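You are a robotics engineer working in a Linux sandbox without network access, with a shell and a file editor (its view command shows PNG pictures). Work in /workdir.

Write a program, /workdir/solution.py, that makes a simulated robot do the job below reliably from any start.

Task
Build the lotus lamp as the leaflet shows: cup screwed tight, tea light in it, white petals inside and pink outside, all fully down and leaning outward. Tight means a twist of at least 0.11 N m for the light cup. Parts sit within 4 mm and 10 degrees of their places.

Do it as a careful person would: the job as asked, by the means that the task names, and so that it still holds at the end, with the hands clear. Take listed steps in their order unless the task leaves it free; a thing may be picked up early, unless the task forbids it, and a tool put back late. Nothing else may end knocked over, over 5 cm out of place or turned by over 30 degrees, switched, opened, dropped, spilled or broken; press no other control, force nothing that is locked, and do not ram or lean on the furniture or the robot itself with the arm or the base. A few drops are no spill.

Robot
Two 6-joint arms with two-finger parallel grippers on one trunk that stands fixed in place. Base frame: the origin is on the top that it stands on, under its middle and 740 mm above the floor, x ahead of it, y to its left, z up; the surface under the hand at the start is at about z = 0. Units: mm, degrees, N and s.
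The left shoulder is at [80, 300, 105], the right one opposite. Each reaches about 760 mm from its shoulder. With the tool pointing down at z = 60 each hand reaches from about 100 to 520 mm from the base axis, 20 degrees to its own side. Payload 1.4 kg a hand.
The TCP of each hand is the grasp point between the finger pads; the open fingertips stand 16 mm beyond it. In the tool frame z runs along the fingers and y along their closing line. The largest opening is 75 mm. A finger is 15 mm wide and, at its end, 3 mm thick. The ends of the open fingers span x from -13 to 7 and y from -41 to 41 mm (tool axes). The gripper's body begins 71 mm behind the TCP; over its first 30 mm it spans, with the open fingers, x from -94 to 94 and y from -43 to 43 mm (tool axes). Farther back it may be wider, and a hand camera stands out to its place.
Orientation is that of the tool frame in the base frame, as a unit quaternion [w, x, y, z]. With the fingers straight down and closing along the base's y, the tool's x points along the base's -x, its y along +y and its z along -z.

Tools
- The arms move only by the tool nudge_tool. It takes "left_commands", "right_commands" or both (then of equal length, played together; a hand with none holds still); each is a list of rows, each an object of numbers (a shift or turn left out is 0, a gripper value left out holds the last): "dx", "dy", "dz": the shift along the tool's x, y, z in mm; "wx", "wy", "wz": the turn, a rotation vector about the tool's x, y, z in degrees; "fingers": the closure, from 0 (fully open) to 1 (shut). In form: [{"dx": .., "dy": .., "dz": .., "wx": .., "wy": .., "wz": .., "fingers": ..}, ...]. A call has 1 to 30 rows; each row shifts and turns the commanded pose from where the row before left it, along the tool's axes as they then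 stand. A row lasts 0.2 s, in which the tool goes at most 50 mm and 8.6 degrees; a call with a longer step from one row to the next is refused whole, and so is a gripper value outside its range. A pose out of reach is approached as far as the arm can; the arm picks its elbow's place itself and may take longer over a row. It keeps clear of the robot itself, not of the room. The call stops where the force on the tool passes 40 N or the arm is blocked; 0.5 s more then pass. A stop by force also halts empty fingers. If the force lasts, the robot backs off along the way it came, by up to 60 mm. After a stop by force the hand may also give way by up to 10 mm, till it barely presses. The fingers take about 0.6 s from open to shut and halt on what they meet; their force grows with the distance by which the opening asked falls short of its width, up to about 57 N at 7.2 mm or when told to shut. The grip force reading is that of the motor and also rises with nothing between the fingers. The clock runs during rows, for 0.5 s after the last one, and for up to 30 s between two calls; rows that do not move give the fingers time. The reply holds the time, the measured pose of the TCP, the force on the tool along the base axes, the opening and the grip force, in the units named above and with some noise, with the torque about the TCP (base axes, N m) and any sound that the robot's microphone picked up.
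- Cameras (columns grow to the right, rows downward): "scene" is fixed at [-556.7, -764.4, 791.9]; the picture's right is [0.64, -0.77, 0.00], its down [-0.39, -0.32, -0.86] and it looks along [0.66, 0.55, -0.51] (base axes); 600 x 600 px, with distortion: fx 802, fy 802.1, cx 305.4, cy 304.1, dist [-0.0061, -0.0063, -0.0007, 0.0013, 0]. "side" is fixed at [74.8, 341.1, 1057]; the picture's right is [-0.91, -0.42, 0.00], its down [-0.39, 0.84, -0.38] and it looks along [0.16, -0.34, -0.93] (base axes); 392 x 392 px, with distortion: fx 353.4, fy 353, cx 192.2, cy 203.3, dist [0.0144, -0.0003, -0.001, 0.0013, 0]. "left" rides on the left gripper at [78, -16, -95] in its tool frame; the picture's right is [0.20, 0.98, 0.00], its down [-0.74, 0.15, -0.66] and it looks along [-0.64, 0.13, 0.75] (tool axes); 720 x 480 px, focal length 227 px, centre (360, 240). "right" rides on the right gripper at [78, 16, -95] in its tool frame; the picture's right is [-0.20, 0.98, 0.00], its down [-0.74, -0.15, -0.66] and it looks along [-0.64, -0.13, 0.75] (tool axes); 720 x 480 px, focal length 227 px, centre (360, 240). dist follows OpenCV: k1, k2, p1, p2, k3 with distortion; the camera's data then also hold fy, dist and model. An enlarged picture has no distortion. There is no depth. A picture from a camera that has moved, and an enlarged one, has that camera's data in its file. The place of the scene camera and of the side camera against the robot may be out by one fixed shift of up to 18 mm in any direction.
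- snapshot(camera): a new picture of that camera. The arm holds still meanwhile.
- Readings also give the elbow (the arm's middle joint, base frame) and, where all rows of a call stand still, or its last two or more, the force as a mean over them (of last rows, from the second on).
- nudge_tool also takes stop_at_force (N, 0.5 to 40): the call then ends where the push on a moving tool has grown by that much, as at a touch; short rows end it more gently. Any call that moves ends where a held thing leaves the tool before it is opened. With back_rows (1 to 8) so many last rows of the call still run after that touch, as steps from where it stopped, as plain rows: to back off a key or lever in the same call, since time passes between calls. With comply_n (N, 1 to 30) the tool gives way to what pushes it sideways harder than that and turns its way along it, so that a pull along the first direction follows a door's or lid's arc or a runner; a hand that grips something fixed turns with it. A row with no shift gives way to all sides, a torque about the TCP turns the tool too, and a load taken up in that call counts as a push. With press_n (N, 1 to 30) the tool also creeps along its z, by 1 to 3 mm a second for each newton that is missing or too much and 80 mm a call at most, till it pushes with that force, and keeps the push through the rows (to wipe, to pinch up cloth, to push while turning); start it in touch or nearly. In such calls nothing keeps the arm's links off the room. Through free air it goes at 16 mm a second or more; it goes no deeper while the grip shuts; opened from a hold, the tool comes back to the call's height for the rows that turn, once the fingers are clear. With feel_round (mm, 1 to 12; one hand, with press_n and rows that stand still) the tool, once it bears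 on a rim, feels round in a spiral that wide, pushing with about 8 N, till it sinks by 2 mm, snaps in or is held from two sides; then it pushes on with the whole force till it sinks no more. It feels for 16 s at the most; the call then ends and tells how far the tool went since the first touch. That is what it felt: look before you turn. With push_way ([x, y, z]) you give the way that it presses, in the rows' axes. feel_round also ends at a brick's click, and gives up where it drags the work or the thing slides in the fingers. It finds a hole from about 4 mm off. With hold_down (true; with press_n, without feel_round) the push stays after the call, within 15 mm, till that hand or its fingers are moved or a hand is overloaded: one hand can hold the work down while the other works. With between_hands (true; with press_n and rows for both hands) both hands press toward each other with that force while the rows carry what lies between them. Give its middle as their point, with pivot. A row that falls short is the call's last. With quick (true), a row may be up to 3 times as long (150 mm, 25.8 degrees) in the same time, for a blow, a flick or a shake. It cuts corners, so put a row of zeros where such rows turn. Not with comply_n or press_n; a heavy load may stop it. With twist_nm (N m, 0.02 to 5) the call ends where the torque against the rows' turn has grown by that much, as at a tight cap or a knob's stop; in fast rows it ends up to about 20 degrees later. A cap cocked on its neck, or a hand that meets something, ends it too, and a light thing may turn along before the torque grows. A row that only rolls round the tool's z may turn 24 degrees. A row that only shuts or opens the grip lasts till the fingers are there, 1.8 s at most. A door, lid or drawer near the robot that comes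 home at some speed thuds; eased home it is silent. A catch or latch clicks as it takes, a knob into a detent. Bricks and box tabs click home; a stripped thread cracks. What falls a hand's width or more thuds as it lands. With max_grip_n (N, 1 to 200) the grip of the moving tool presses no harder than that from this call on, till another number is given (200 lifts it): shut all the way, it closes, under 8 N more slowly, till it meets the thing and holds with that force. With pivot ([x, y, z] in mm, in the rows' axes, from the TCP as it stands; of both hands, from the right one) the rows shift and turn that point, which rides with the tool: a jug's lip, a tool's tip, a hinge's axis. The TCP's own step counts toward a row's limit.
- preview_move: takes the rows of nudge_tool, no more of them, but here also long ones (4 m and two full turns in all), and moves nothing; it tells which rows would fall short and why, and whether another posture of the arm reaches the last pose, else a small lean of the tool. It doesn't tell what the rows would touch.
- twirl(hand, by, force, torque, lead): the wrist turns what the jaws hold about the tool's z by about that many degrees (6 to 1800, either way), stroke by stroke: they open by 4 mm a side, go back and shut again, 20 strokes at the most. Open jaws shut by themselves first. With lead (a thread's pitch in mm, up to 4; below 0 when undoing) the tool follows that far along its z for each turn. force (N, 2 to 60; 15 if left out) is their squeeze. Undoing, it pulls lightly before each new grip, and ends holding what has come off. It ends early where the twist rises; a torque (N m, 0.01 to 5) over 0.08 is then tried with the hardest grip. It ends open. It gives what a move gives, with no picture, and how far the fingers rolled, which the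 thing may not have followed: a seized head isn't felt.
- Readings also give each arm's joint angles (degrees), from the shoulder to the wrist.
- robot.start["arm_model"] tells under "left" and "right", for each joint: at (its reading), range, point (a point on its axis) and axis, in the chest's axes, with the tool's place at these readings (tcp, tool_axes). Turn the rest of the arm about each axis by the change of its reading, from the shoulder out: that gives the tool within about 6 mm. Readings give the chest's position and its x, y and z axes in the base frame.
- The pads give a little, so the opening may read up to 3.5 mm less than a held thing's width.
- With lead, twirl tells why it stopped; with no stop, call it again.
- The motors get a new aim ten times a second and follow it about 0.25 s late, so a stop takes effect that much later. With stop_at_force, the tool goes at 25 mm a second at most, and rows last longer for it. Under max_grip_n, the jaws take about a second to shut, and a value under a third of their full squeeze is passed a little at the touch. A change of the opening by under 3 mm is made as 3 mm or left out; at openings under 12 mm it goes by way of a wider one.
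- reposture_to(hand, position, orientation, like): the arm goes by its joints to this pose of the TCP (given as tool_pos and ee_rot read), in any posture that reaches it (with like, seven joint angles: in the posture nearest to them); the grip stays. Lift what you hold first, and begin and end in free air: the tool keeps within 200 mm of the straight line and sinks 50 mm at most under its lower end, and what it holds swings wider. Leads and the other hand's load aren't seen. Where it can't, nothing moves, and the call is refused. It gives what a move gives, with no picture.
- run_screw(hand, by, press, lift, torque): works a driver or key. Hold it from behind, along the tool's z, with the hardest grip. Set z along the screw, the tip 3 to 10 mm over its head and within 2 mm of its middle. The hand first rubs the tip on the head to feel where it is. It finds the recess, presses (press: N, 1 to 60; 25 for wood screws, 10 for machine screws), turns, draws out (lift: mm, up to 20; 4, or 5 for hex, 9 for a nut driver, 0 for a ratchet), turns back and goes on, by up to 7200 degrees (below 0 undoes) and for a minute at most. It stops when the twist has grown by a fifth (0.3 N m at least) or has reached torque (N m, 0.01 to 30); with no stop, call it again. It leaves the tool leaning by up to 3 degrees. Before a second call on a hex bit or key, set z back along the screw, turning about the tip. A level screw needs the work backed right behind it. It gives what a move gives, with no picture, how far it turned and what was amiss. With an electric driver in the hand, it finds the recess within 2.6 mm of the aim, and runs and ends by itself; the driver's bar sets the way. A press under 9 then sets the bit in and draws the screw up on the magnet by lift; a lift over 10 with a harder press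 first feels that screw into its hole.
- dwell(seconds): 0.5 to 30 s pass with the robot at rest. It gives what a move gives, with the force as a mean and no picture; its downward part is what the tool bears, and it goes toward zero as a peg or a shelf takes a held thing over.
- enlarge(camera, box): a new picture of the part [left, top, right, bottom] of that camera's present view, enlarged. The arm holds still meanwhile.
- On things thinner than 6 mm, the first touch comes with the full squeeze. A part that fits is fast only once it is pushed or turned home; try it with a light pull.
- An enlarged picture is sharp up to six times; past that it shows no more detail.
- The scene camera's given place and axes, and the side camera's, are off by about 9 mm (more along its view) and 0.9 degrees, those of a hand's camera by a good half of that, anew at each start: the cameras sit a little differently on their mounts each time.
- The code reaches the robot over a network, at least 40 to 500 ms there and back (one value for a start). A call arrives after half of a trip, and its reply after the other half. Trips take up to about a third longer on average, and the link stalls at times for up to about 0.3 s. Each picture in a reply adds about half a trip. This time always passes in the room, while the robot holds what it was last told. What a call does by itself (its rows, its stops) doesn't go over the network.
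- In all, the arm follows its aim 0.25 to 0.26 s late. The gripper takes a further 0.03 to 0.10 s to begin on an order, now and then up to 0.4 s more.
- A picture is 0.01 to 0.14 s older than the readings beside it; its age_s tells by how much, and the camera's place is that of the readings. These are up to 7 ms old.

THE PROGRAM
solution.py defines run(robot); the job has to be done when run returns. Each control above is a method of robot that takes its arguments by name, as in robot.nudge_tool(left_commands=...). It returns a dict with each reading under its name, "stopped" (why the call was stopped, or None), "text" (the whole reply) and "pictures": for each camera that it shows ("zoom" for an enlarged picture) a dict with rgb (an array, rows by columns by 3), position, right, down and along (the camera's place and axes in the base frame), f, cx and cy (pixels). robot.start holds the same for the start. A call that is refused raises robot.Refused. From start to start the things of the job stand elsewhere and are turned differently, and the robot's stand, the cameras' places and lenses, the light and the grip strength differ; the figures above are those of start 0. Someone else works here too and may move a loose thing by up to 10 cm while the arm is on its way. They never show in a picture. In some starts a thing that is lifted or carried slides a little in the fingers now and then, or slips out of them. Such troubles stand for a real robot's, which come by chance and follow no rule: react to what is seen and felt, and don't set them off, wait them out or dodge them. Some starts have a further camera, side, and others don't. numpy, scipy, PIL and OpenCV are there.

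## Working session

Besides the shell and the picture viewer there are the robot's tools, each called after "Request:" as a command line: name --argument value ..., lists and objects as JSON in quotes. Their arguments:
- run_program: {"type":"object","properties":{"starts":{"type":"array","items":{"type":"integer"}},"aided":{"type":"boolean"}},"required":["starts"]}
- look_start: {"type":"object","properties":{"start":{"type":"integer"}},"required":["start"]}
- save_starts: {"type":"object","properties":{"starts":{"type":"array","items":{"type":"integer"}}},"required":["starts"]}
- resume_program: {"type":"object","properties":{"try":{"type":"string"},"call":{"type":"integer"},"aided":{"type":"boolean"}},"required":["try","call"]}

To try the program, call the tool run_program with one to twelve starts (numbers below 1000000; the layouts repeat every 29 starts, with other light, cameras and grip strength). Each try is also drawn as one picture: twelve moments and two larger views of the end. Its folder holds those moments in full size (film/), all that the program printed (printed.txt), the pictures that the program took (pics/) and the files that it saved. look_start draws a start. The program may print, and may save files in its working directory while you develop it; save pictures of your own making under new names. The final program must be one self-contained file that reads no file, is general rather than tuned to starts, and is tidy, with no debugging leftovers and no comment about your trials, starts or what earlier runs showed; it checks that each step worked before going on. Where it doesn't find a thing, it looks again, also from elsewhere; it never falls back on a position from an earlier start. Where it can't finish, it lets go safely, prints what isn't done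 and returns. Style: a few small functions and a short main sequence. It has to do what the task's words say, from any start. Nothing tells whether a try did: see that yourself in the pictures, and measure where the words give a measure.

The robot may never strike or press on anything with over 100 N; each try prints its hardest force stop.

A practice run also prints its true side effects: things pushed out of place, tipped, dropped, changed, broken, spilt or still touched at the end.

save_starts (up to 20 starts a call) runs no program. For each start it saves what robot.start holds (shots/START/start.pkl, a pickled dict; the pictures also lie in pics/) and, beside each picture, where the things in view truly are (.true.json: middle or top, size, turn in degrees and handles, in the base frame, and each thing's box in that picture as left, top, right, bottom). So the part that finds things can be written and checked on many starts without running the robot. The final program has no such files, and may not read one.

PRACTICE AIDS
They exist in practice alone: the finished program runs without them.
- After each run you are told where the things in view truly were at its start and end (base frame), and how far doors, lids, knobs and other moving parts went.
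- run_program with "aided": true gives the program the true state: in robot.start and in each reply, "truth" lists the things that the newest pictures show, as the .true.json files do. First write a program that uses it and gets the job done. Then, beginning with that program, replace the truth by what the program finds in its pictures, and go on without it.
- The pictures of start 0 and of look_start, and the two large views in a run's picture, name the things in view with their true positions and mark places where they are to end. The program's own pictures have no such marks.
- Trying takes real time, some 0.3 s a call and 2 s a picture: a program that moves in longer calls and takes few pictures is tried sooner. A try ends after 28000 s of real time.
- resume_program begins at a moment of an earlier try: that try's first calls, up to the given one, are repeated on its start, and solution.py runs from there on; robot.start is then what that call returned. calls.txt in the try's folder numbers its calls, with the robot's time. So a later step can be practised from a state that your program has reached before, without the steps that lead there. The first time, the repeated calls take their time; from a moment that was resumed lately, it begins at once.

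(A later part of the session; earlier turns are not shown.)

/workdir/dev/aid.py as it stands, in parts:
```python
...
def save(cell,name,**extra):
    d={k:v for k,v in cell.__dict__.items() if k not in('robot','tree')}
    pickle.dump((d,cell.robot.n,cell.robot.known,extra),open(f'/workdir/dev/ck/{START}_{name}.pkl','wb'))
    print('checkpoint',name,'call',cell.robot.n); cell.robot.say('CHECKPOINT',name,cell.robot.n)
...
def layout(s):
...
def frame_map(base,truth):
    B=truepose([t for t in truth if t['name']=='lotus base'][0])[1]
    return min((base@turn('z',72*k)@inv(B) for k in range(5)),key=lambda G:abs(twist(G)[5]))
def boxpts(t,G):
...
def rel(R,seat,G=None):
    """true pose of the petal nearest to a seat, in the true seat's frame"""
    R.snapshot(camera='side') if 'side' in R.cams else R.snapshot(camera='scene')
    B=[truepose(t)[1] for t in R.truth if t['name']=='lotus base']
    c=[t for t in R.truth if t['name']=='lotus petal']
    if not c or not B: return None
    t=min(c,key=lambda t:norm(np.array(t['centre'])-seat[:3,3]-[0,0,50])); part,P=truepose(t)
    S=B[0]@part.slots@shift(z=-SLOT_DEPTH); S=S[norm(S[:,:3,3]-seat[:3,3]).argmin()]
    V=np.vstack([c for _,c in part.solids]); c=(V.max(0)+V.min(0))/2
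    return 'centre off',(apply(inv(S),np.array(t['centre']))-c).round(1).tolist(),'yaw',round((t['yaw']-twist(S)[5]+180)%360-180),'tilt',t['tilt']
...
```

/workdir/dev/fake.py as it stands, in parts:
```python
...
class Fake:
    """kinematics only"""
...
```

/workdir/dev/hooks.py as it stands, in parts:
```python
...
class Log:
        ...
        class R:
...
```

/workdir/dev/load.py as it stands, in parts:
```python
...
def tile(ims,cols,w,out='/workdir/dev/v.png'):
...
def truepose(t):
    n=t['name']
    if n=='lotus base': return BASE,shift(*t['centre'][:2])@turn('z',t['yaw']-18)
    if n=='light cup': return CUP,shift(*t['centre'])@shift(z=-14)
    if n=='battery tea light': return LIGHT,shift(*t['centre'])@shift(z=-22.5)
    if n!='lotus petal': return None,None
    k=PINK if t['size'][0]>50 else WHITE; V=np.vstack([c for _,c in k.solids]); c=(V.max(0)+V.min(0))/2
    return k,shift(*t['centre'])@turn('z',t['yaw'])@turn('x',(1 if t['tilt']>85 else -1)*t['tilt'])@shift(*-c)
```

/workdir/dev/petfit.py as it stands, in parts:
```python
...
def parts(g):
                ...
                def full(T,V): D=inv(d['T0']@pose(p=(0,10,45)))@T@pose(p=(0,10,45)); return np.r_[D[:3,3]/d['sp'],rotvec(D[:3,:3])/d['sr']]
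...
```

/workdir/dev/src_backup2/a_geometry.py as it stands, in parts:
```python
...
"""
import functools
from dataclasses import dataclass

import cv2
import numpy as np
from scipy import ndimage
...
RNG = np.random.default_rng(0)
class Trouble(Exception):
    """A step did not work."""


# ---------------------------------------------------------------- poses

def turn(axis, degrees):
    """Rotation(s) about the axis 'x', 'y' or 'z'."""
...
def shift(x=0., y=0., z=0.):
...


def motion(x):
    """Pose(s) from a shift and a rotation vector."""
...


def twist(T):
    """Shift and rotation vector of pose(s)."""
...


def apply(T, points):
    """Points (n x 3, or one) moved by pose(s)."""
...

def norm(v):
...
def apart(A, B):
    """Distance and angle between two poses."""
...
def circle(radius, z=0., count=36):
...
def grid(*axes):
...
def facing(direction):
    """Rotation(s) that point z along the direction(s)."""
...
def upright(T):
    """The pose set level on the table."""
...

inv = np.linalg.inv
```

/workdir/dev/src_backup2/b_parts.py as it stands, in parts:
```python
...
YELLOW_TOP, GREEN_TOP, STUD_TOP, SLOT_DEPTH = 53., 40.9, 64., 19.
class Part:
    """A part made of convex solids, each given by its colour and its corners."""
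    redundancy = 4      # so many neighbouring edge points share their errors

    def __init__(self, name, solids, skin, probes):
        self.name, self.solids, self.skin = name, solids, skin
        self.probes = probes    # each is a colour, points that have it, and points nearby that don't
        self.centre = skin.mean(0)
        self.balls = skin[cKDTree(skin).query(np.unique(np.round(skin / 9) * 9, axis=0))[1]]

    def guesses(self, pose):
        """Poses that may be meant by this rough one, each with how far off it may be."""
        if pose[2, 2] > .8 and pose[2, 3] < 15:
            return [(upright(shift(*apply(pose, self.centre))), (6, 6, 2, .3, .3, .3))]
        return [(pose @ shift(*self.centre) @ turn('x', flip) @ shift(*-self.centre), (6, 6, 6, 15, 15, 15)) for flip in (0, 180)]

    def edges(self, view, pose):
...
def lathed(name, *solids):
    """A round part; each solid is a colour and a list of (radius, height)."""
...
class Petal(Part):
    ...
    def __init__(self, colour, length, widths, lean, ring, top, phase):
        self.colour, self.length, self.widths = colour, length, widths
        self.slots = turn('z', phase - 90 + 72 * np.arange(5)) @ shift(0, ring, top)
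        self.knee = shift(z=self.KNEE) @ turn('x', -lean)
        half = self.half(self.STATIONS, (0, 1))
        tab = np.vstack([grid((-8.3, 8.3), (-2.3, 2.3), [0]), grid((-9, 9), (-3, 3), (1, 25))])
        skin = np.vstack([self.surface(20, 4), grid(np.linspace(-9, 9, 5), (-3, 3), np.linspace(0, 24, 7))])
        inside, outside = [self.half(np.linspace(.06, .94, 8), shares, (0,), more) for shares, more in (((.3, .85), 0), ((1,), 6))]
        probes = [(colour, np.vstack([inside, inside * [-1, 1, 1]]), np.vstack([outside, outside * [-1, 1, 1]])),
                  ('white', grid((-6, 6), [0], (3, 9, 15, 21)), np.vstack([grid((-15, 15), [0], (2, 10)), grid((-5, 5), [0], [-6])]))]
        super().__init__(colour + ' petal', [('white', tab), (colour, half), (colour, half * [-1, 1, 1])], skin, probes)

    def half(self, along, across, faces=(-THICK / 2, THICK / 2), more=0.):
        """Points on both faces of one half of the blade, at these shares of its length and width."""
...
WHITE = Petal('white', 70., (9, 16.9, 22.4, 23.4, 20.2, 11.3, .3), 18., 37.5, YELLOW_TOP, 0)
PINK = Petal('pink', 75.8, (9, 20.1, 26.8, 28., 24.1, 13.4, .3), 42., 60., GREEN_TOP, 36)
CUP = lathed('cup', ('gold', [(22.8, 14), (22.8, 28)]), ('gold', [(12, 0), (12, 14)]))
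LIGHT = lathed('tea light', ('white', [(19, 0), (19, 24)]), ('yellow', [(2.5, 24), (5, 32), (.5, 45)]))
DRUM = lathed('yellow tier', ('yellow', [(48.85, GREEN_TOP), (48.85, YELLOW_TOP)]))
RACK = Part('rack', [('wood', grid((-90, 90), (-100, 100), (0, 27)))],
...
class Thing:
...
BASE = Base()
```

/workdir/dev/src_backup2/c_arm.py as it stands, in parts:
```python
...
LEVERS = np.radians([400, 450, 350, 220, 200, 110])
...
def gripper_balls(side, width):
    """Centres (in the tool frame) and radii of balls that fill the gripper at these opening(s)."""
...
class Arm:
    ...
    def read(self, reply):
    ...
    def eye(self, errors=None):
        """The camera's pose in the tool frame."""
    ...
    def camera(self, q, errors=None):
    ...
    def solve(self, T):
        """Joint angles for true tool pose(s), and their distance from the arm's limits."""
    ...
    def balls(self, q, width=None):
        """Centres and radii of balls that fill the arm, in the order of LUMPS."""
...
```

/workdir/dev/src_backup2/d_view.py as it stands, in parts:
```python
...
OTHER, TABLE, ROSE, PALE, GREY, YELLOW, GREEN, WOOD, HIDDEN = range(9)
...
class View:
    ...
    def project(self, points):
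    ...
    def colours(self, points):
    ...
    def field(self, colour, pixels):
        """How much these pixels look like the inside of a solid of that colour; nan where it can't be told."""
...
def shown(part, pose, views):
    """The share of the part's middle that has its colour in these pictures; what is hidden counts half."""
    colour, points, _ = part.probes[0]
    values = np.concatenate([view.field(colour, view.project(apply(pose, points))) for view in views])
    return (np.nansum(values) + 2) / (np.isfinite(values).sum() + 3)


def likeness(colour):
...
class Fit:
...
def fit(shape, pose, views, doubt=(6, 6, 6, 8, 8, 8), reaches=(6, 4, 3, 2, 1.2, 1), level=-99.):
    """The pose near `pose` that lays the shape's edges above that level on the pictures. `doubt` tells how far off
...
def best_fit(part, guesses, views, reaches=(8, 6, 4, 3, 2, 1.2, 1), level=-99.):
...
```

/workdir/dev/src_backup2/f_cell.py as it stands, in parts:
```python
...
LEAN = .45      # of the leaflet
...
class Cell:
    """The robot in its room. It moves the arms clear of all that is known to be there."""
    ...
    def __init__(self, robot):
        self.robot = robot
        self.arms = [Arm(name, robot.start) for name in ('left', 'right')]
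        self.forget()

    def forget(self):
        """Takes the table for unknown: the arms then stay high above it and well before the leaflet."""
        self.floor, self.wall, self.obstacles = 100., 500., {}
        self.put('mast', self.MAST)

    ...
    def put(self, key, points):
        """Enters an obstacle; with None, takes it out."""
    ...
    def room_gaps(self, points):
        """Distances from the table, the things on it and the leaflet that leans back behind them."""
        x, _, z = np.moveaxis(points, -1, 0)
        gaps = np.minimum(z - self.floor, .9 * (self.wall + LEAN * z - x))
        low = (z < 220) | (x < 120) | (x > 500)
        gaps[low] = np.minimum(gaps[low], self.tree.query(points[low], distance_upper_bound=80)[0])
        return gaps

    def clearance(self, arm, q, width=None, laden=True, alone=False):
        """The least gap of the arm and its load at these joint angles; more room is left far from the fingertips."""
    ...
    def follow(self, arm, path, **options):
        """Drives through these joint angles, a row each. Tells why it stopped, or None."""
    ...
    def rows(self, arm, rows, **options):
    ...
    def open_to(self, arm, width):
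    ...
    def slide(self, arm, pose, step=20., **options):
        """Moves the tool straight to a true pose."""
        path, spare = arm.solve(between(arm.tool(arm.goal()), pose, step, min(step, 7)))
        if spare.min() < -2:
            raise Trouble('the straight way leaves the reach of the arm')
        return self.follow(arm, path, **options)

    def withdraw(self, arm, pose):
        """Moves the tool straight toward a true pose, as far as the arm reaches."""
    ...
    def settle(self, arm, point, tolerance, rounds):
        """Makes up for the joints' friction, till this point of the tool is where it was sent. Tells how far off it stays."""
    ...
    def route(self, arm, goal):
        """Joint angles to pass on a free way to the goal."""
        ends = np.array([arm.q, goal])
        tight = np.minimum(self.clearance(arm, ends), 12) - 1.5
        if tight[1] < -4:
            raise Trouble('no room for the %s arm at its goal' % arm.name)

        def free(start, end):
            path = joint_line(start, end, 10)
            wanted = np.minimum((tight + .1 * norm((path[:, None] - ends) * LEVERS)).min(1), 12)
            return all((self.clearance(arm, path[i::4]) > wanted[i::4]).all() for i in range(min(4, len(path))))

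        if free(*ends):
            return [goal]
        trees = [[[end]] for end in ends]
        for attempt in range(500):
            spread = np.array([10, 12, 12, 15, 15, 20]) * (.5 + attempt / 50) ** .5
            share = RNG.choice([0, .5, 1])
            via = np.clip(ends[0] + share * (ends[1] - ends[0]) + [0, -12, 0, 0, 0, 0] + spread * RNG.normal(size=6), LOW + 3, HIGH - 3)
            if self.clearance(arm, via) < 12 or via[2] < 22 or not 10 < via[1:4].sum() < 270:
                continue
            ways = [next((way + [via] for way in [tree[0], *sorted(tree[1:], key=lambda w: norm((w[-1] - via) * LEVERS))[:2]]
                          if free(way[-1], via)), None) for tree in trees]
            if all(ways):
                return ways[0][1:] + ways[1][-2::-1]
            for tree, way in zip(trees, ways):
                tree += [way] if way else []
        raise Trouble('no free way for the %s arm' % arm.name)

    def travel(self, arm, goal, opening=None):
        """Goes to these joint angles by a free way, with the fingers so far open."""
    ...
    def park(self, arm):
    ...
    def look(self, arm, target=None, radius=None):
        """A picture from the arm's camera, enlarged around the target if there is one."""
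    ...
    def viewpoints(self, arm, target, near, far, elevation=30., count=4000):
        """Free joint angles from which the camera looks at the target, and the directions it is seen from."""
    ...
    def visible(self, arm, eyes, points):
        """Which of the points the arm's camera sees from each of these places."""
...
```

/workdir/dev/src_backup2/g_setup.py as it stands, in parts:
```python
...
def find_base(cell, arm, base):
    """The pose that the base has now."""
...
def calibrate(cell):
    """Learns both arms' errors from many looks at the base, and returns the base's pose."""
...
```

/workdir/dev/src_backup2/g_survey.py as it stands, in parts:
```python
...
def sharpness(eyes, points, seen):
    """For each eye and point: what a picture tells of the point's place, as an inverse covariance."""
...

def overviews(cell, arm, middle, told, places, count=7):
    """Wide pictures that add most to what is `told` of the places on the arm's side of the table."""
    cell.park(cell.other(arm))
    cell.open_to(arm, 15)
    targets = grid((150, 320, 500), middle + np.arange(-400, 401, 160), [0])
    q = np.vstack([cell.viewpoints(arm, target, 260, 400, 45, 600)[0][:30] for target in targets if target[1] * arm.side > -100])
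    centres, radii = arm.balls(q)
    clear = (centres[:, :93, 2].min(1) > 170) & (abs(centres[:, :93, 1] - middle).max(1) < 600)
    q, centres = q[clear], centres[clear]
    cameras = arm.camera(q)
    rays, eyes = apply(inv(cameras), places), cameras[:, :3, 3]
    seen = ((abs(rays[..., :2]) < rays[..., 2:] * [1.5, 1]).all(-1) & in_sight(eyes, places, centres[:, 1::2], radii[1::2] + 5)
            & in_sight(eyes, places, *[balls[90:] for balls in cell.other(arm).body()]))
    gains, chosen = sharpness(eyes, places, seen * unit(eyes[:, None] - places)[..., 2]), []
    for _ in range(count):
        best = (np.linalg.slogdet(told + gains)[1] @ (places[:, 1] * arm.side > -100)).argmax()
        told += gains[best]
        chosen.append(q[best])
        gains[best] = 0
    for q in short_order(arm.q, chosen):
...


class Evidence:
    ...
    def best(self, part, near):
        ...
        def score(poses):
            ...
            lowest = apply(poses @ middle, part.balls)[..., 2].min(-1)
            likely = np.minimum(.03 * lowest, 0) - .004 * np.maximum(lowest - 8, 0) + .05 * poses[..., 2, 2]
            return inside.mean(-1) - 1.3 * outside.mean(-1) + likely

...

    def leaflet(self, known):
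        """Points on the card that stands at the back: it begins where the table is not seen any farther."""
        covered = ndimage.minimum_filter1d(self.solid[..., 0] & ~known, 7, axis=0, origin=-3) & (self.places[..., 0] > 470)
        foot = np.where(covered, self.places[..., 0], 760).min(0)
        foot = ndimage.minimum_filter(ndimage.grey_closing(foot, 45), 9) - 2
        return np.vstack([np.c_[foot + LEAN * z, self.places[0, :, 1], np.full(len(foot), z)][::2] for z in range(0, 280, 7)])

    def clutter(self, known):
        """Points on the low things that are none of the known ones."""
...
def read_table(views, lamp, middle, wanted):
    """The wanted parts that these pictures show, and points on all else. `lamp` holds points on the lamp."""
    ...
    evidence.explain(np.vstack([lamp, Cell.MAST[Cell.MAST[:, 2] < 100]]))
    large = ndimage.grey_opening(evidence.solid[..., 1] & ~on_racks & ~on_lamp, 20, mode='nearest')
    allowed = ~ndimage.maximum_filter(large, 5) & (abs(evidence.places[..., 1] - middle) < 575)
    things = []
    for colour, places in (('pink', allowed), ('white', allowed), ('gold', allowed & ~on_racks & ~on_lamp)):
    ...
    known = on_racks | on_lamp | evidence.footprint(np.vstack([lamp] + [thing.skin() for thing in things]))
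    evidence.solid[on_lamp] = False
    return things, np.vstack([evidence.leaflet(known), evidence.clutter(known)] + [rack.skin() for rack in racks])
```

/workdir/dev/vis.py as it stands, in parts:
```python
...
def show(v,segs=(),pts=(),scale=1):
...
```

```bash
cd /workdir; python - <<'E'
import re
def sub(f,a,b,n=1):
    s=open(f).read(); assert s.count(a)>=1,(f,a); open(f,'w').write(s.replace(a,b) if n==0 else s.replace(a,b,n))
A,B,C,D,F,G='src/a_geometry.py','src/b_parts.py','src/c_arm.py','src/d_view.py','src/f_cell.py','src/g_survey.py'
sub(A,'''import functools
from dataclasses import dataclass
''','''import functools
import heapq
import itertools
from dataclasses import dataclass, replace
''')
sub(A,'''    """A step did not work."""
''','''    """A step did not work."""


class NoWay(Trouble):
    """A move was not begun, for lack of room."""
''')
sub(A,'''inv = np.linalg.inv

''','''inv = np.linalg.inv
''')
sub(B,'''    redundancy = 4      # so many neighbouring edge points share their errors
''','''    redundancy = 4      # so many neighbouring edge points share their errors
    seats = None        # its places in the base's frame
    mouth = drop = 0.   # how far above such a place it enters, and is let go
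''')
sub(B,'''        if pose[2, 2] > .8 and pose[2, 3] < 15:
            return [(upright(shift(*apply(pose, self.centre))), (6, 6, 2, .3, .3, .3))]
        return [(pose @ shift(*self.centre) @ turn('x', flip) @ shift(*-self.centre), (6, 6, 6, 15, 15, 15)) for flip in (0, 180)]
''','''        standing = (upright(shift(*apply(pose, self.centre))), (6, 6, 2, .3, .3, .3))
        tipped = [(pose @ shift(*self.centre) @ turn('x', flip) @ shift(*-self.centre), (6, 6, 6, 15, 15, 15)) for flip in (0, 180)]
        return [standing] if pose[2, 2] > .8 and pose[2, 3] < 15 else tipped + [standing]
''')
sub(B,'''@ shift(0, ring, top)
''','''@ shift(0, ring, top)
        self.seats, self.mouth = self.slots @ shift(z=-SLOT_DEPTH), SLOT_DEPTH
''')
sub(B,'''DRUM = lathed(''','''CUP.seats, CUP.mouth, CUP.drop = shift(z=[YELLOW_TOP]), STUD_TOP - YELLOW_TOP, 4.
LIGHT.seats, LIGHT.mouth, LIGHT.drop = shift(z=[69.5]), 11.5, 3.
DRUM = lathed(''')
sub(D,'''    """The share of the part's middle that has its colour in these pictures; what is hidden counts half."""
    colour, points, _ = part.probes[0]
    values = np.concatenate([view.field(colour, view.project(apply(pose, points))) for view in views])
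    return (np.nansum(values) + 2) / (np.isfinite(values).sum() + 3)
''','''    """The share of the part's middle that has its colour in these pictures, where nothing hides it."""
    colour, points, _ = part.probes[0]
    labels = np.concatenate([view.colours(apply(pose, points)) for view in views])
    own = likeness(colour)[labels] > 0
    return (own.sum() + 2) / ((own | ~np.isin(labels, (HIDDEN, ROSE, PALE))).sum() + 3)
''')
sub(F,'''        self.floor, self.wall, self.obstacles = 100., 500., {}
''','''        self.floor, self.wall, self.obstacles = height, 500., {}
''')
sub(F,'''    def forget(self):
        """Takes the table for unknown: the arms then stay high above it and well before the leaflet."""''','''    def forget(self, height):
        """Takes the table for unknown: the arms then stay so high above it, and well before the leaflet."""''')
sub(F,'''        self.forget()
''','''        self.middle = 0.    # of the strip of the table that is surveyed
        self.forget(100.)
''')
sub(F,'''        """Distances from the table, the things on it and the leaflet that leans back behind them."""
        x, _, z = np.moveaxis(points, -1, 0)
        gaps = np.minimum(z - self.floor, .9 * (self.wall + LEAN * z - x))
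''','''        """Distances from the table, the things on it, the leaflet behind them and whatever is beside the surveyed strip."""
        x, y, z = np.moveaxis(points, -1, 0)
        beside = np.maximum(610 - abs(y - self.middle), z - np.clip(x - 200, 80, 300))
        gaps = np.minimum.reduce([z - self.floor, .9 * (self.wall + LEAN * z - x), beside])
''')
sub(F,"raise Trouble('the straight way","raise NoWay('the straight way")
sub(F,"raise Trouble('no room for","raise NoWay('no room for")
sub(F,"raise Trouble('no free way","raise NoWay('no free way")
sub(G,'''    def leaflet(self, known):
        """Points on the card that stands at the back: it begins where the table is not seen any farther."""
''','''    def foot(self, known):
        """Along the table: where the cards at the back begin, as the table is not seen any farther."""
''')
sub(G,'''        foot = ndimage.minimum_filter(ndimage.grey_closing(foot, 45), 9) - 2
        return np.vstack([np.c_[foot + LEAN * z, self.places[0, :, 1], np.full(len(foot), z)][::2] for z in range(0, 280, 7)])
''','''        return ndimage.minimum_filter(ndimage.grey_closing(foot, 45), 9) - 2
''')
sub(G,'''    large = ndimage.grey_opening(evidence.solid[..., 1] & ~on_racks & ~on_lamp, 20, mode='nearest')
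    allowed = ~ndimage.maximum_filter(large, 5) & (abs(evidence.places[..., 1] - middle) < 575)
''','''    x, y = np.moveaxis(evidence.places, -1, 0)
    large = ndimage.grey_opening(evidence.solid[..., 1] & ~on_racks & ~on_lamp, 20, mode='nearest')
    on_mounts = (x < 105) & (abs(abs(y) - 300) < 110)
    allowed = ~ndimage.maximum_filter(large, 5) & ~on_mounts & (abs(y - middle) < 575)
''')
sub(G,'''    evidence.solid[on_lamp] = False
    return things, np.vstack([evidence.leaflet(known), evidence.clutter(known)] + [rack.skin() for rack in racks])
''','''    foot = evidence.foot(known)
    evidence.solid[on_lamp | (x > ndimage.minimum_filter(foot, 15) - 32)] = False
    cards = [np.c_[foot + LEAN * z, y[0], np.full(len(foot), z)][::2] for z in range(0, 280, 7)]
    return things, np.vstack([evidence.clutter(known)] + cards + [rack.skin() for rack in racks])
''')
sub(G,'''- .004 * np.maximum(lowest - 8, 0) + .05 * poses[..., 2, 2]''','''- .004 * np.maximum(lowest - 8, 0) + .06 * poses[..., 2, 2]''')
sub(G,'def overviews(cell, arm, middle, told, places, count=7):','def overviews(cell, arm, told, places, count=7):')
sub(G,'middle + np.arange(-400, 401, 160)','cell.middle + np.arange(-400, 401, 160)')
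sub(G,'(abs(centres[:, :93, 1] - middle).max(1) < 600)','(abs(centres[:, :93, 1] - cell.middle).max(1) < 600)')
E
cat > src/h_grips.py <<'E'


# ---------------------------------------------------------------- ways to hold a part

TIP = 16.           # of the fingers, beyond the tool's point
APPROACH = 45.      # the last of the way to a part or a seat is straight
PASS = 3.           # the cost of a hand-over
PLAY = {'wall': (2, .3, 2, .7, 2, .7), 'tab': (2.5, .4, 2.5, 1.5, 6, 2), 'blade': (2.5, .7, 2.5, 4, 8, 4)}


@dataclass(eq=False)
class Grip:
    name: str
    pose: np.ndarray    # of the tool in the part's frame
    width: float
    opening: float      # to come and go with
    cost: float


def grips_at(name, frame, width, depths, angles, cost=0.):
    """Grips that close along the frame's y, on its origin, from these directions and so deep."""
    return [Grip(name, frame @ turn('y', angle) @ turn('z', flip) @ shift(.4 * depth - 2, 0, depth - TIP),
                 width, min(width + 12, 75), cost + 5 / depth)
            for angle in angles for flip in (0, 180) for depth in depths]


@functools.cache
def grips_of(part):
    """A petal is held by its edges only: on something as thin as its faces the squeeze jumps and cracks it."""
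    if not isinstance(part, Petal):
        width, height = (45.6, 22.) if part is CUP else (38., 19.)
        leans = (0, 12, 24, 36, 60, 90, 120, 150)
        return [grip for around in range(0, 180, 15) for lean in {*leans, *[-lean for lean in leans], 180}
                for grip in grips_at('wall', turn('z', around) @ shift(z=height), width, [6.], [180 + lean], min(abs(lean), 36) / 12)]
    around = np.arange(0, 360, 10.)
    grips = grips_at('tab', shift(z=12) @ turn('z', 90), 18., (2., 4., 7.), around)
    corners = part.half(part.STATIONS, [1]).reshape(2, -1, 3).mean(0)
    for i, j in ((3, 3), (2, 3), (3, 2), (2, 4), (4, 2), (1, 4), (4, 1)):
        one, other = corners[i], corners[j] * [-1, 1, 1]
        frame = shift(*(one + other) / 2) @ facing(one - other) @ turn('x', 90)
        grips += grips_at('blade', frame, norm(one - other) + 1.5, (4., 9.), around, .5 + abs(i - j) / 3)
    skin = cKDTree(part.skin)

    def roomy(grip):
        centres, radii = gripper_balls(1, [grip.width + 1, grip.opening, grip.opening])
        return (skin.query(apply(grip.pose @ shift(z=[0, -10, -25]), centres))[0] - radii).min() > -.3

    return [grip for grip in grips if roomy(grip)]


def held(arm):
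    """The grip as it has turned out."""
    return replace(arm.grip, pose=inv(arm.hold))


def options(cell, arm, grips, stations, enough):
    """The grips that have enough room at all stations, each with a cost. A station is the part's pose, how far the
    tool is drawn back, and how much wider than the grip the fingers stand (None: as wide as they come with)."""
    poses, widths, openings = [np.array([getattr(grip, key) for grip in grips]) for key in ('pose', 'width', 'opening')]
    solved = [arm.solve(pose @ poses @ shift(z=-back)) for pose, back, _ in stations]
    spare = np.min([spare for _, spare in solved], 0)
    gaps = np.where(spare > 1.5 + np.clip(enough, 0, 1.5), 99., -99.)
    for (q, _), (_, _, wider) in zip(solved, stations):
        left = gaps > enough
        if left.any():
            width = openings if wider is None else widths + wider
            gaps[left] = np.minimum(gaps[left], cell.clearance(arm, q[left], width[left], laden=False, alone=True))
    costs = np.interp(gaps, (-3, -1, 0, 1, 3, 8), (20, 8, 4, 2.2, 1, 0)) + 8 / spare.clip(1)
    return {grip: grip.cost + cost for grip, gap, cost in zip(grips, gaps, costs) if gap > enough}


def picks(cell, arm, part, pose):
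    stations = [(pose, back, None) for back in (0, 15, APPROACH)] + [(shift(z=up) @ pose, 0, 0) for up in (15, 35)]
    return options(cell, arm, grips_of(part), stations, -2.5)


def placings(cell, arm, pose, grips, enough):
    stations = [(pose, back, 7) for back in (0, 12, 25)] + [(shift(z=up) @ pose, 0, 0) for up in (20, APPROACH)]
    return options(cell, arm, grips, stations, enough)


def room_between(giver, given, taken):
    """The gap between two grippers on one part, while one comes and the other goes."""
    (first, first_radii), (second, second_radii) = gripper_balls(giver.side, given.opening), gripper_balls(-giver.side, taken.opening)
    return min((cdist(apply(given.pose @ shift(z=-gone), first), apply(taken.pose @ shift(z=-coming), second))
                - first_radii[:, None] - second_radii).min() for gone, coming in ((0, 0), (25, 0), (0, 25)))


MEETINGS = shift(*RNG.uniform((190, -130, 140), (400, 130, 320), (4000, 3)).T) @ motion(
    np.c_[np.zeros((4000, 3)), Rotation.random(4000, RNG).as_rotvec(degrees=True)])


def meeting(cell, part, giver, given, taker, taken):
    """A pose of the part in free air at which both arms can hold it, or None."""
    if room_between(giver, given, taken) < 6:
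        return None
    poses = MEETINGS @ shift(*-part.centre)
    spares = 22 - poses[:, 2, 3] / 30 + np.minimum(cdist(poses[:, :2, 3], cell.obstacles['lamp'][::40, :2]).min(1), 60) / 6
    for arm, grip, back in ((giver, given, 0), (taker, taken, 0), (giver, given, APPROACH), (taker, taken, APPROACH)):
        spares = np.minimum(spares, arm.solve(poses @ grip.pose @ shift(z=-back))[1])
        poses, spares = poses[spares > 8], spares[spares > 8]
    for pose in poses[np.argsort(-spares)[:10]]:
        q = [arm.solve(pose @ grip.pose @ shift(z=[0, -APPROACH]))[0] for arm, grip in ((giver, given), (taker, taken))]
        (first, first_radii), (second, second_radii) = giver.balls(q[0][0], 40), taker.balls(q[1][0], 40)
        gaps = cdist(first, second) - first_radii[:, None] - second_radii
        if min(gaps[90:].min(), gaps[:, 90:].min(), cell.room_gaps(apply(pose, part.balls)).min()) > 25 and all(
                cell.clearance(arm, angles, 60, laden=False, alone=True).min() > 20 for arm, angles in zip((giver, taker), q)):
            return pose
    return None


def cheapest(cell, part, starts, ends):
    """The cheapest chain of grips from a start to an end, with a hand-over between any two, or None.
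    A link is an arm, its grip, and where that is taken. `starts` holds costs and links, `ends` the costs of (arm, grip)."""
    least, order, done = min(ends.values(), default=0), itertools.count(), set()

    def entry(cost, links):
        return cost + ends.get(links[-1][:2], PASS + least), next(order), cost, links

    heap = sorted(entry(cost, [link]) for cost, link in starts)
    for _ in range(3000):
        if not heap or not ends:
            break
        _, _, cost, (*before, (arm, grip, where)) = heapq.heappop(heap)
        if (arm, grip) in done:
            continue
        where = meeting(cell, part, *before[-1][:2], arm, grip) if before else where
        if where is None:
            continue
        links, other = before + [(arm, grip, where)], cell.other(arm)
        if (arm, grip) in ends:
            return links
        done.add((arm, grip))
        for taken in grips_of(part):
            if (taken.name != grip.name or taken.name == 'wall') and ((other, taken) in ends or not before):
                heapq.heappush(heap, entry(cost + PASS + taken.cost, links + [(other, taken, None)]))
    return None
E
cat > src/i_hands.py <<'E'


# ---------------------------------------------------------------- measuring, taking and passing parts

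FINGERTIPS, PADS = np.array([0, 0, TIP]), np.array([0, 0, TIP - 5])
GRIP_FORCE = 20.


def plain_behind(eyes, points):
    """For each eye and point: whether the point is seen against the table, not the leaflet or the room."""
    rays = points - eyes[:, None]
    ground = points + rays * (points[:, 2] / np.maximum(-rays[..., 2], 1e-3))[..., None]
    return (ground[..., 0] > -50) & (ground[..., 0] < 550) & (abs(ground[..., 1]) < 700)


def close_views(cell, arm, points, radius, count=2, elevation=30., near=130.):
    """Enlarged pictures that best tell where these points are."""
    target, points = points.mean(0), points[::len(points) // 20 + 1]
    q = np.vstack([cell.viewpoints(arm, target, near + least, near + most, elevation)[0] for least, most in ((0, 100), (100, 290))])
    eyes = arm.camera(q)[:, :3, 3]
    seen = (cell.visible(arm, eyes, points) * (.3 + .7 * plain_behind(eyes, points))).mean(1)
    gains, told, views = sharpness(eyes, target[None], seen[:, None])[:, 0], np.eye(3) / 4, []
    for _ in range(min(count + 3, len(q))):
        best = (np.linalg.slogdet(told + gains)[1] - norm((q - arm.q) * LEVERS) / 800).argmax()
        goal, gain, q, gains = q[best], gains[best], np.delete(q, best, 0), np.delete(gains, best, 0)
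        try:
            cell.travel(arm, goal)
        except NoWay:
            continue
        told = told + gain
        views.append(cell.look(arm, target, radius))
        views[-1].slack = 1.2
        if len(views) == count:
            return views
    raise NoWay('the %s arm finds no place to look from' % arm.name)


def size(part):
    return norm(part.skin - part.centre).max()


def sure(found):
    return found.share > .55 and found.count > 30


def measure(cell, arm, part, guesses):
    """The part's pose from close looks, and these."""
    views = []
    for more in (18, 45):
        views += close_views(cell, arm, apply(guesses[0][0], part.balls), size(part) + more)
        found = best_fit(part, guesses, views)
        if sure(found):
            return found.pose, views
        guesses = guesses + [(shift(*RNG.normal(0, 6, 3)) @ pose, doubt) for pose, doubt in guesses * 3]
    raise Trouble('the %s is not where it was' % part.name)


def holds(arm, more=(2, 2, 2, .7, .7, .7)):
    """Poses that the part in the hand may have, each with its covariance: it can shift and swing between the pads."""
    tool = arm.tool()
    lever = apply(tool @ arm.hold, arm.load.centre) - apply(tool, PADS)
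    slopes = np.kron(np.eye(2), tool[:3, :3])
    slopes[:3, 3:] = np.radians(np.cross(tool[:3, :3].T, lever)).T
    doubt = (slopes * np.square(PLAY[arm.grip.name])) @ slopes.T + np.diag(np.square(more))
    swings = (0,) if arm.grip.name == 'wall' else (0, -15, 15)
    return [(tool @ shift(*PADS) @ turn('y', swing) @ shift(*-PADS) @ arm.hold, doubt) for swing in swings]


def seize(cell, arm, part, pose, grip, views):
    """Goes to the part, looks once more, moves in and shuts the fingers on it."""
    cell.travel(arm, arm.solve(pose @ grip.pose @ shift(z=-APPROACH))[0], grip.opening)
    view = cell.look(arm, apply(pose, part.centre), size(part) + 10)
    if shown(part, pose, [view]) < .45:
        raise Trouble('the %s has been moved' % part.name)
    if plain_behind(view.pose[None, :3, 3], apply(pose, part.balls)).mean() > .7:
        view.slack = .4
        pose = fit(part, pose, views + [view], (3, 3, 3, 2, 2, 2), (4, 3, 2, 1.2, 1)).pose
    cell.slide(arm, pose @ grip.pose @ shift(z=-14), 12)
    if cell.slide(arm, pose @ grip.pose, 4, stop_at_force=25) and apart(arm.tool(), pose @ grip.pose)[0] > 4:
        grip.cost += 3
        raise Trouble('the fingers met something on their way to the %s' % part.name)
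    cell.settle(arm, FINGERTIPS, 1.3, 2)
    cell.shut(arm, GRIP_FORCE)
    if not -6 < arm.width - grip.width < 3:
        grip.cost += 3
        raise Trouble('the fingers missed the %s' % part.name)
    pads = shift(*PADS)
    slid = twist(inv(arm.tool() @ pads) @ pose @ grip.pose @ pads) * [1, 0, 1, 0, 1, 0]
    arm.load, arm.grip, arm.hold = part, grip, pads @ motion(slid) @ inv(grip.pose @ pads)


def let_go(cell, arm, wider=12., back=APPROACH):
    cell.open_to(arm, arm.grip.width + wider)
    cell.withdraw(arm, arm.tool(arm.goal()) @ shift(z=-back))


def hand_over(cell, giver, taken, place):
    """Passes the part to the other arm, unless it lies too far otherwise in the hand than planned. Returns who holds it."""
    part, taker = giver.load, cell.other(giver)
    cell.park(taker)
    cell.travel(giver, giver.solve(place @ inv(giver.hold))[0])
    pose, views = measure(cell, taker, part, holds(giver))
    giver.hold = inv(giver.tool()) @ pose
    if room_between(giver, held(giver), taken) < 2.5 or taker.solve(pose @ taken.pose @ shift(z=[0, -APPROACH]))[1].min() < 1:
        return giver
    seize(cell, taker, part, pose, taken, views)
    let_go(cell, giver)
    return taker
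E
cat > src/j_lamp.py <<'E'


# ---------------------------------------------------------------- building the lamp

ORDER = (CUP, LIGHT, WHITE, PINK)


class Job:
    """What is known of the job: the base's pose, the parts that lie about, and the seats that are filled."""

    def __init__(self, robot):
        self.cell, self.base = Cell(robot), None
        self.loose, self.filled = [], set()
        self.turned, self.tight = 0., False

    def lamp(self):
        """Points on the lamp, as far as it is built."""
        return apply(self.base, np.vstack([BASE.skin] + [apply(part.seats[k], part.skin) for part, k in self.filled]))

    def note(self, base=None):
        """Enters the lamp as an obstacle anew, at this pose if one is given."""
        self.base = self.base if base is None else base
        self.cell.put('lamp', self.lamp())

    def empty(self, part):
        return [k for k in range(len(part.seats)) if (part, k) not in self.filled]

    def missing(self):
        return [part for part in ORDER for _ in self.empty(part)]


class Endings:
    """The grips with which a part can be let go in an empty seat: their costs, and the seat for each.
    Seats that few grips serve are made cheap, so that they are filled while there is still a choice of parts."""

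    def __init__(self, job, part):
        self.job, self.costs, self.places = job, {}, {}
        yaws = [0] if isinstance(part, Petal) else range(0, 360, 45)
        self.seats = [(k, part.seats[k] @ turn('z', yaw) @ shift(z=part.drop)) for k in job.empty(part) for yaw in yaws]
        self.ease = dict.fromkeys(job.empty(part), 1)
        grips = [grip for grip in grips_of(part) if grip.name != 'tab' and grip.pose[2, 2] < .3]
        found = [way for arm in job.cell.arms for way in self.ways(arm, grips, .5)]
        for _, k, _, _ in found:
            self.ease[k] += 1
        self.enter(found)

    def ways(self, arm, grips, enough):
        return [((arm, grip), k, place, cost) for k, place in self.seats
                for grip, cost in placings(self.job.cell, arm, self.job.base @ place, grips, enough).items()]

    def enter(self, ways):
        for end, k, place, cost in ways:
            cost += 1.5 * np.log(self.ease[k])
            if cost < self.costs.get(end, np.inf):
                self.costs[end], self.places[end] = cost, (k, place)


def level_at(part, pose):
    """The table's height as the arm will meet it under a measured part."""
    lowest = apply(pose, part.skin)[:, 2].min()
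    return lowest if -8 < lowest < 4.5 else 0.


def starts_at(job, thing):
    """Costs and links of all grips that can pick the thing up; it costs more if others lie on it."""
    cell, skin = job.cell, thing.skin()
    others = [other.skin() for other in job.loose if other is not thing]
    covered = sum(((cdist(other[:, :2], skin[:, :2]) < 3) & (other[:, None, 2] > skin[:, 2] + 6)).any() for other in others)
    cell.put(thing, None)
    cell.floor = level_at(thing.part, thing.pose)
    starts = [(cost + 4 * covered, (arm, grip, thing)) for arm in cell.arms for grip, cost in picks(cell, arm, thing.part, thing.pose).items()]
    cell.floor = 0.
    cell.put(thing, skin)
    return starts


def remeasure(job, arm, thing):
    """Measures a loose thing, and its neighbours as far as they show. Returns the pictures."""
    job.cell.park(job.cell.other(arm))
    thing.pose, views = measure(job.cell, arm, thing.part, thing.part.guesses(thing.pose))
    for other in job.loose:
        if other is not thing and cdist(other.skin(), thing.skin()).min() < 25:
            found = best_fit(other.part, other.part.guesses(other.pose), views)
            if sure(found) and found.count > 80:
                other.pose = found.pose
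                job.cell.put(other, other.skin())
    return views


def fetch(job, part, endings):
    """Picks up the part of this kind that is easiest to bring to a seat. Returns the arm that holds it."""
    cell, measured, views = job.cell, None, []
    starts = {thing: starts_at(job, thing) for thing in job.loose if thing.part is part}
    if not starts:
        raise Trouble('no loose %s is to be seen' % part.name)
    for attempt in range(7):
        links = [(cost - (2 + attempt) * (link[::2] == measured), link) for each in starts.values() for cost, link in each]
        if links:
            arm, grip, thing = (cheapest(cell, part, links, endings.costs) or [min(links, key=lambda item: item[0])[1]])[0]
        else:
            thing = list(starts)[attempt % len(starts)]
            arm, grip = cell.arms[int(thing.pose[1, 3] < 0)], None
        if (arm, thing) == measured and grip:
            seize(cell, arm, part, thing.pose, grip, views)
            job.loose.remove(thing)
            cell.put(thing, None)
            cell.slide(arm, shift(z=35) @ arm.tool(arm.goal()), 12)
            return arm
        measured, views = (arm, thing), remeasure(job, arm, thing)
        starts[thing] = starts_at(job, thing)
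    raise Trouble('no %s can be picked up' % part.name)


def lay_down(job, arm):
    """Puts the part in the hand on a free spot of the table, if it can where both arms reach it."""
    cell, part = job.cell, arm.load
    spots = grid(np.arange(140, 480, 20), np.arange(-460, 461, 20), [20])
    spots = spots[np.argsort(abs(spots[:, 1]) / 8 + abs(spots[:, 0] - 280) / 8 - np.minimum(cell.tree.query(spots)[0], 85))[:25]]
    lying = turn('x', (105, -55)) if isinstance(part, Petal) else [np.eye(4)]
    for attitude in [*lying, *turn('x', 180) @ turn('y', (0, 30, -30)) @ arm.hold]:
        poses = turn('z', np.arange(0, 360, 20)) @ attitude @ shift(*-part.centre)
        poses = shift(*-apply(poses, part.centre).T) @ poses
        lowest = min(apply(poses[0], part.skin)[:, 2].min(), apply(poses[0] @ inv(arm.hold), FINGERTIPS)[2] - 3)
        poses = (shift(spots[:, 0], spots[:, 1], 2 - lowest)[:, None] @ poses).reshape(-1, 4, 4)
        tools = [replace(arm.grip, pose=pose @ inv(arm.hold), cost=k / 150) for k, pose in enumerate(poses)]
        ways = options(cell, arm, tools, [(np.eye(4), 0, None), (np.eye(4), 30, None), (shift(z=40), 0, 0)], 0)
        if ways:
            tool = min(ways, key=ways.get).pose
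            cell.park(cell.other(arm))
            cell.travel(arm, arm.solve(shift(z=40) @ tool)[0])
            cell.slide(arm, tool, 5, stop_at_force=15)
            let_go(cell, arm)
            return
    raise Trouble('there is no room to put the %s down' % part.name)


def anchor(job, views):
    """Finds the base in these pictures, and shifts their cameras so that they agree on its pose."""
    found = []
    for view in views:
        view.slack = .01
        found.append(fit(BASE, job.base, [view], (2.5, 2.5, 2, .3, .3, 1), (5, 3, 2, 1.2, 1, 1)))
    good = [each for each in found if each.share > .5 and each.count > 40]
    if not good:
        raise Trouble('the base is not where it was')
    job.note(upright(job.base @ motion(np.mean([twist(inv(job.base) @ each.pose) for each in good], 0))))
    for view, each in zip(views, found):
        view.slack = .2 if any(each is one for one in good) else 1.5
        view.place(job.base @ inv(each.pose) @ view.pose if view.slack < 1 else view.pose)


def sight_load(job, arm, place, anew):
    """Measures the part in the hand against the base with both cameras; `anew`, the other one first seeks its places."""
    cell, part = job.cell, arm.load
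    pose = arm.tool() @ arm.hold
    entering = apply(pose, part.balls[part.balls[:, 2] < 30])
    middle = (apply(pose, part.centre) + apply(job.base, BASE.centre)) / 2
    views = [cell.look(arm, middle, 90)]
    views += close_views(cell, cell.other(arm), entering, 90, 2, 22) if anew else [cell.look(cell.other(arm), entering.mean(0), 90)]
    anchor(job, views)
    found = best_fit(part, holds(arm), views)
    if found.share < .2:
        raise Trouble('the %s is not seen in the hand' % part.name)
    return found.pose


def seat(job, arm, k, place):
    """Sets the part in the hand into its seat and lets go. Tells False, with the part still held, if that needs another plan."""
    cell, part = job.cell, arm.load

    def lower(height, step=3., aside=(0, 0), **stops):
        return cell.slide(arm, job.base @ place @ shift(*aside, height) @ inv(arm.hold), step, **stops)

    def off(pose):
        return (inv(job.base @ place) @ pose)[:3, 3]

    mouth = part.mouth - part.drop
    cell.park(cell.other(arm))
    cell.travel(arm, arm.solve(job.base @ place @ shift(z=APPROACH) @ inv(arm.hold))[0])
    for attempt in range(4):
        lower(mouth + 11, 6)
        arm.hold = inv(arm.tool()) @ sight_load(job, arm, place, True)
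        if not placings(cell, arm, job.base @ place, [held(arm)], -3):
            break
        aside = RNG.normal(0, .4 * attempt, 2)
        lower(mouth + 4, 3, aside)
        cell.settle(arm, arm.hold[:3, 3], .6, 3)
        lower(max(mouth - 7, 0), 2, aside, stop_at_force=20)
        believed, seen = off(arm.tool() @ arm.hold), off(sight_load(job, arm, place, False))
        if max(believed[2], seen[2]) < mouth - 3 and norm(seen[:2]) < 3:
            lower(-1, 3, stop_at_force=20)
            let_go(cell, arm, 7, 25)
            job.filled.add((part, k))
            job.note()
            return True
    cell.withdraw(arm, shift(z=APPROACH - off(arm.tool() @ arm.hold)[2]) @ arm.tool(arm.goal()))
    return False


def fit_part(job, part):
    """Brings one part of this kind from the table to an empty seat."""
    endings = Endings(job, part)
    arm = fetch(job, part, endings)
    for _ in range(6):
        grip = held(arm)
        endings.enter(endings.ways(arm, [grip], -1))
        links = cheapest(job.cell, part, [(0, (arm, grip, arm))], endings.costs)
        if not links:
            break
        if len(links) > 1:
            arm = hand_over(job.cell, arm, *links[1][1:])
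        elif seat(job, arm, *endings.places[arm, grip]):
            return
    raise Trouble('the %s cannot be seated as it is held' % part.name)


def longest_stroke(job):
    """The arm that can turn the cup farthest in one go, with its grips along that way, 5 degrees apart and clockwise."""
    best, place = (None, []), job.base @ CUP.seats[0] @ shift(z=3)
    for arm, lean in itertools.product(job.cell.arms, (0, -12, 12, -20, 20)):
        grip = grips_at('wall', shift(z=22), 45.6, [6.], [180 + lean])[0]
        grips = [replace(grip, pose=place @ turn('z', -yaw) @ grip.pose) for yaw in range(0, 360, 5)]
        free = options(job.cell, arm, grips, [(shift(z=up), 0, None) for up in (0, 35)], 1.5)
        for first in range(len(grips)):
            stroke = list(itertools.takewhile(free.__contains__, grips[first:] + grips[:first]))[:40]
            if len(stroke) > len(best[1]) + abs(lean) / 6:
                best = arm, stroke
    if len(best[1]) < 6:
        raise Trouble('no arm can turn the cup')
    return best


def tighten(job):
    """Screws the cup down stroke by stroke, till it stands against the asked twist twice in a row."""
    cell = job.cell
    arm, stroke = longest_stroke(job)
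    arm.grip, planned = stroke[0], job.base
    cell.park(cell.other(arm))
    cell.travel(arm, arm.solve(shift(z=35) @ stroke[len(stroke) // 2].pose)[0], arm.grip.opening)
    anchor(job, [cell.look(arm, apply(job.base, BASE.centre), 100)])
    poses = job.base @ inv(planned) @ np.array([grip.pose for grip in stroke])
    cell.slide(arm, poses[len(poses) // 2], 6, stop_at_force=20)
    path, at, stands = arm.solve(poses)[0], len(poses) // 2, 0
    for _ in range(30):
        if at:
            cell.follow(arm, path[:at][::-1])
        cell.shut(arm, 28)
        if abs(arm.width - 44) > 3:
            job.filled.discard((CUP, 0))
            raise Trouble('the cup is not on its stud')
        start = arm.tool()
        stopped = cell.follow(arm, np.linspace(path[0], path[5], 13)[1:] if stands else path[1:], twist_nm=.25 if stands else .2)
        advance = apart(start, arm.tool())[1]
        at = int(norm(path - arm.q).argmin())
        job.turned += advance
        stands = (stands + 1 if advance < 8 else 1) if stopped else 0
        cell.open_to(arm, arm.grip.opening)
        if stands == 3:
            job.tight = True
            cell.withdraw(arm, shift(z=35) @ arm.tool(arm.goal()))
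            return
        cell.follow(arm, path[[at]])
    raise Trouble('the cup does not get tight')
E
cat > src/k_main.py <<'E'


# ---------------------------------------------------------------- the job

def inspect(job):
    """Looks the lamp over, and notes which seats are truly filled."""
    cell = job.cell
    arm = cell.arms[int(job.base[1, 3] < 0)]
    cell.park(cell.other(arm))
    job.note(find_base(cell, arm, job.base))
    if job.tight:
        views = close_views(cell, arm, apply(job.base, circle(60, 90)), 135, 3, 48, 170)
        job.filled = {(CUP, 0)} | {(part, k) for part in ORDER[1:] for k, place in enumerate(part.seats)
                                   if shown(part, job.base @ place, views) > .7}
        job.note()


def survey(job):
    """Finds the parts that are still needed, and all that is in the way."""
    cell = job.cell
    cell.middle = job.base[1, 3]
    places = grid(np.arange(90, 601, 50), cell.middle + np.arange(-500, 501, 50), [10])
    told = np.tile(np.eye(3) / 6, (len(places), 1, 1))
    views = [view for arm in cell.arms for view in overviews(cell, arm, told, places)]
    job.note(find_base(cell, cell.arms[1], job.base))
    job.loose, rest = read_table(views, job.lamp(), cell.middle, job.missing())
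    cell.floor, cell.wall = 0., 750.
    cell.put('rest', rest)
    for thing in job.loose:
        cell.put(thing, thing.skin())


def clear_hands(job):
    """Lets go of what is not safely held, puts down what is, and takes both arms out of the way."""
    cell = job.cell
    if all(arm.load for arm in cell.arms):
        let_go(cell, cell.arms[0])
    for arm in sorted(cell.arms, key=lambda arm: bool(arm.load)):
        if arm.pinching and not arm.load:
            cell.open_to(arm, arm.width + 12 if arm.width > 3.5 else 14)
        if cell.clearance(arm, arm.q) < 12:
            cell.withdraw(arm, shift(z=APPROACH) @ arm.tool() if arm.load else arm.tool() @ shift(z=-APPROACH))
        if arm.load:
            lay_down(job, arm)
        cell.park(arm)


def build(job):
    """Goes on from whatever state the job is in, up to the last check."""
    if job.base is None:
        job.note(calibrate(job.cell))
    else:
        job.cell.forget(135. if len(job.filled) > 1 else 100.)
        inspect(job)
    survey(job)
    for part in ORDER:
        while job.empty(part):
            fit_part(job, part)
        if not job.tight:
            tighten(job)
    inspect(job)
    if job.missing():
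        raise Trouble('a %s is not in its seat' % job.missing()[0].name)


def run(robot):
    job = Job(robot)
    for step in [build, clear_hands] * 10:
        try:
            step(job)
        except Trouble as trouble:
            print('Trouble:', trouble)
        else:
            if step is clear_hands and job.tight and not job.missing():
                print('The lamp is built.')
                return
    print('Not done:', ', '.join([part.name for part in job.missing()] + ['tightening the cup'] * (not job.tight)))
E
cat > dev/t17.py <<'E'
# offline: planner and routes on all layouts, vision stubbed
import sys; sys.path.insert(0,'/workdir/dev')
from aid import *
from fake import Fake
import load as M
def world(s):
    L=layout(s); I=np.eye(4)
    base=[truepose(t)[1] for t in L if t['name']=='lotus base'][0]
    things=[Thing(*truepose(t)) for t in L if t['name'] in('lotus petal','light cup','battery tea light')]
    foot=500 if s%29==10 else 545
    Y=base[1,3]+np.arange(-215,216,7.)
    rest=[boxpts(t,I) for t in L if t['name'] in('petal rack','tail feather','plaque jig','empty peacock plaque')]
    rest+=[np.c_[np.full(len(Y),foot+LEAN*z),Y,np.full(len(Y),z)] for z in range(0,280,7)]
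    return base,things,np.vstack(rest)
class V: slack=1; pose=np.eye(4)
Cell.look=lambda *a,**k:V()
Cell.follow=hooks_follow=sys.modules['hooks']._follow
M.best_fit=lambda part,g,views,*a:Fit(g[0][0],1,100,None,None)
M.fit=lambda part,pose,*a,**k:Fit(pose,1,100,None,None)
M.shown=lambda *a:1
M.anchor=lambda *a:None
M.plain_behind0=M.plain_behind
_shut=Cell.shut
W=[44]
def shut(cell,arm,f): arm.pinching=True; cell.rows(arm,[{'fingers':1-(W[0]-1)/75}])
Cell.shut=shut
LOG=[]
_seize=M.seize
def seize(cell,arm,part,pose,grip,views):
    W[0]=grip.width; q=arm.solve(pose@grip.pose)[0]
    LOG.append(f"{arm.name[0].upper()}{grip.name[0]}"); return _seize(cell,arm,part,pose,grip,views)
M.seize=seize
_seat=M.seat
def seat(job,arm,k,place):
    c=M.placings(job.cell,arm,job.base@place,[held(arm)],-3); LOG.append(f'>{k}:{list(c.values())[0]:.0f}'); return _seat(job,arm,k,place)
M.seat=seat
for s in map(int,sys.argv[1:]):
    base,things,rest=world(s); R=Fake(s); job=Job(R); cell=job.cell; t0=time.time()
    for a in cell.arms: cell.park(a)
    job.note(base); cell.middle=base[1,3]; cell.floor,cell.wall=0.,750.; cell.put('rest',rest); job.loose=things
    for t in things: cell.put(t,t.skin())
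    out=[]
    try:
        for part in ORDER:
            while job.empty(part):
                LOG.clear(); M.fit_part(job,part); out.append(''.join(LOG))
            if part is CUP:
                a,st=longest_stroke(job); out.append(f'[{a.name[0]}{5*len(st)-5}]')
    except Trouble as e: out+=[''.join(LOG),'!! '+str(e)]
    print(s,base[:2,3],*out,f'cpu {time.time()-t0:.0f} sim {R.t:.0f} calls {R.n}',flush=True)
E
timeout 550 python dev/t17.py 0 1 2
```

```text
0 [387.   7.] Lw>0:3 [l145] Lw>0:4 RtLb>4:1 RtLb>3:2 RtLb>1:1 RtLb>0:3 RbLtRb>2:2 Lb>2:3 RtLb>0:1 LtRb>3:2 LtRb>1:1 LbRtLb>4:2 cpu 27 sim 686 calls 336
1 [408. 181.] Lw>0:2 [l195] Lw>0:3 Rb>2:1 RtLb>1:2 RtLb>4:1 RtLb>3:2 RtLb>0:5 RtLb>1:2 LtRb>0:2 Lb>2:3 LtRb>4:1 LtRb>3:3 cpu 22 sim 603 calls 305
2 [429. 104.] Lw>0:2 [l165] Lw>0:3 Rb>2:1 RtLb>4:1 RtLb>1:2 RtLb>3:2 LtRb>0:3 Lb>1:4 LtRb>0:2 LtRb>4:1 LtRb>3:2 LbRtLb>2:2 cpu 28 sim 622 calls 314
```

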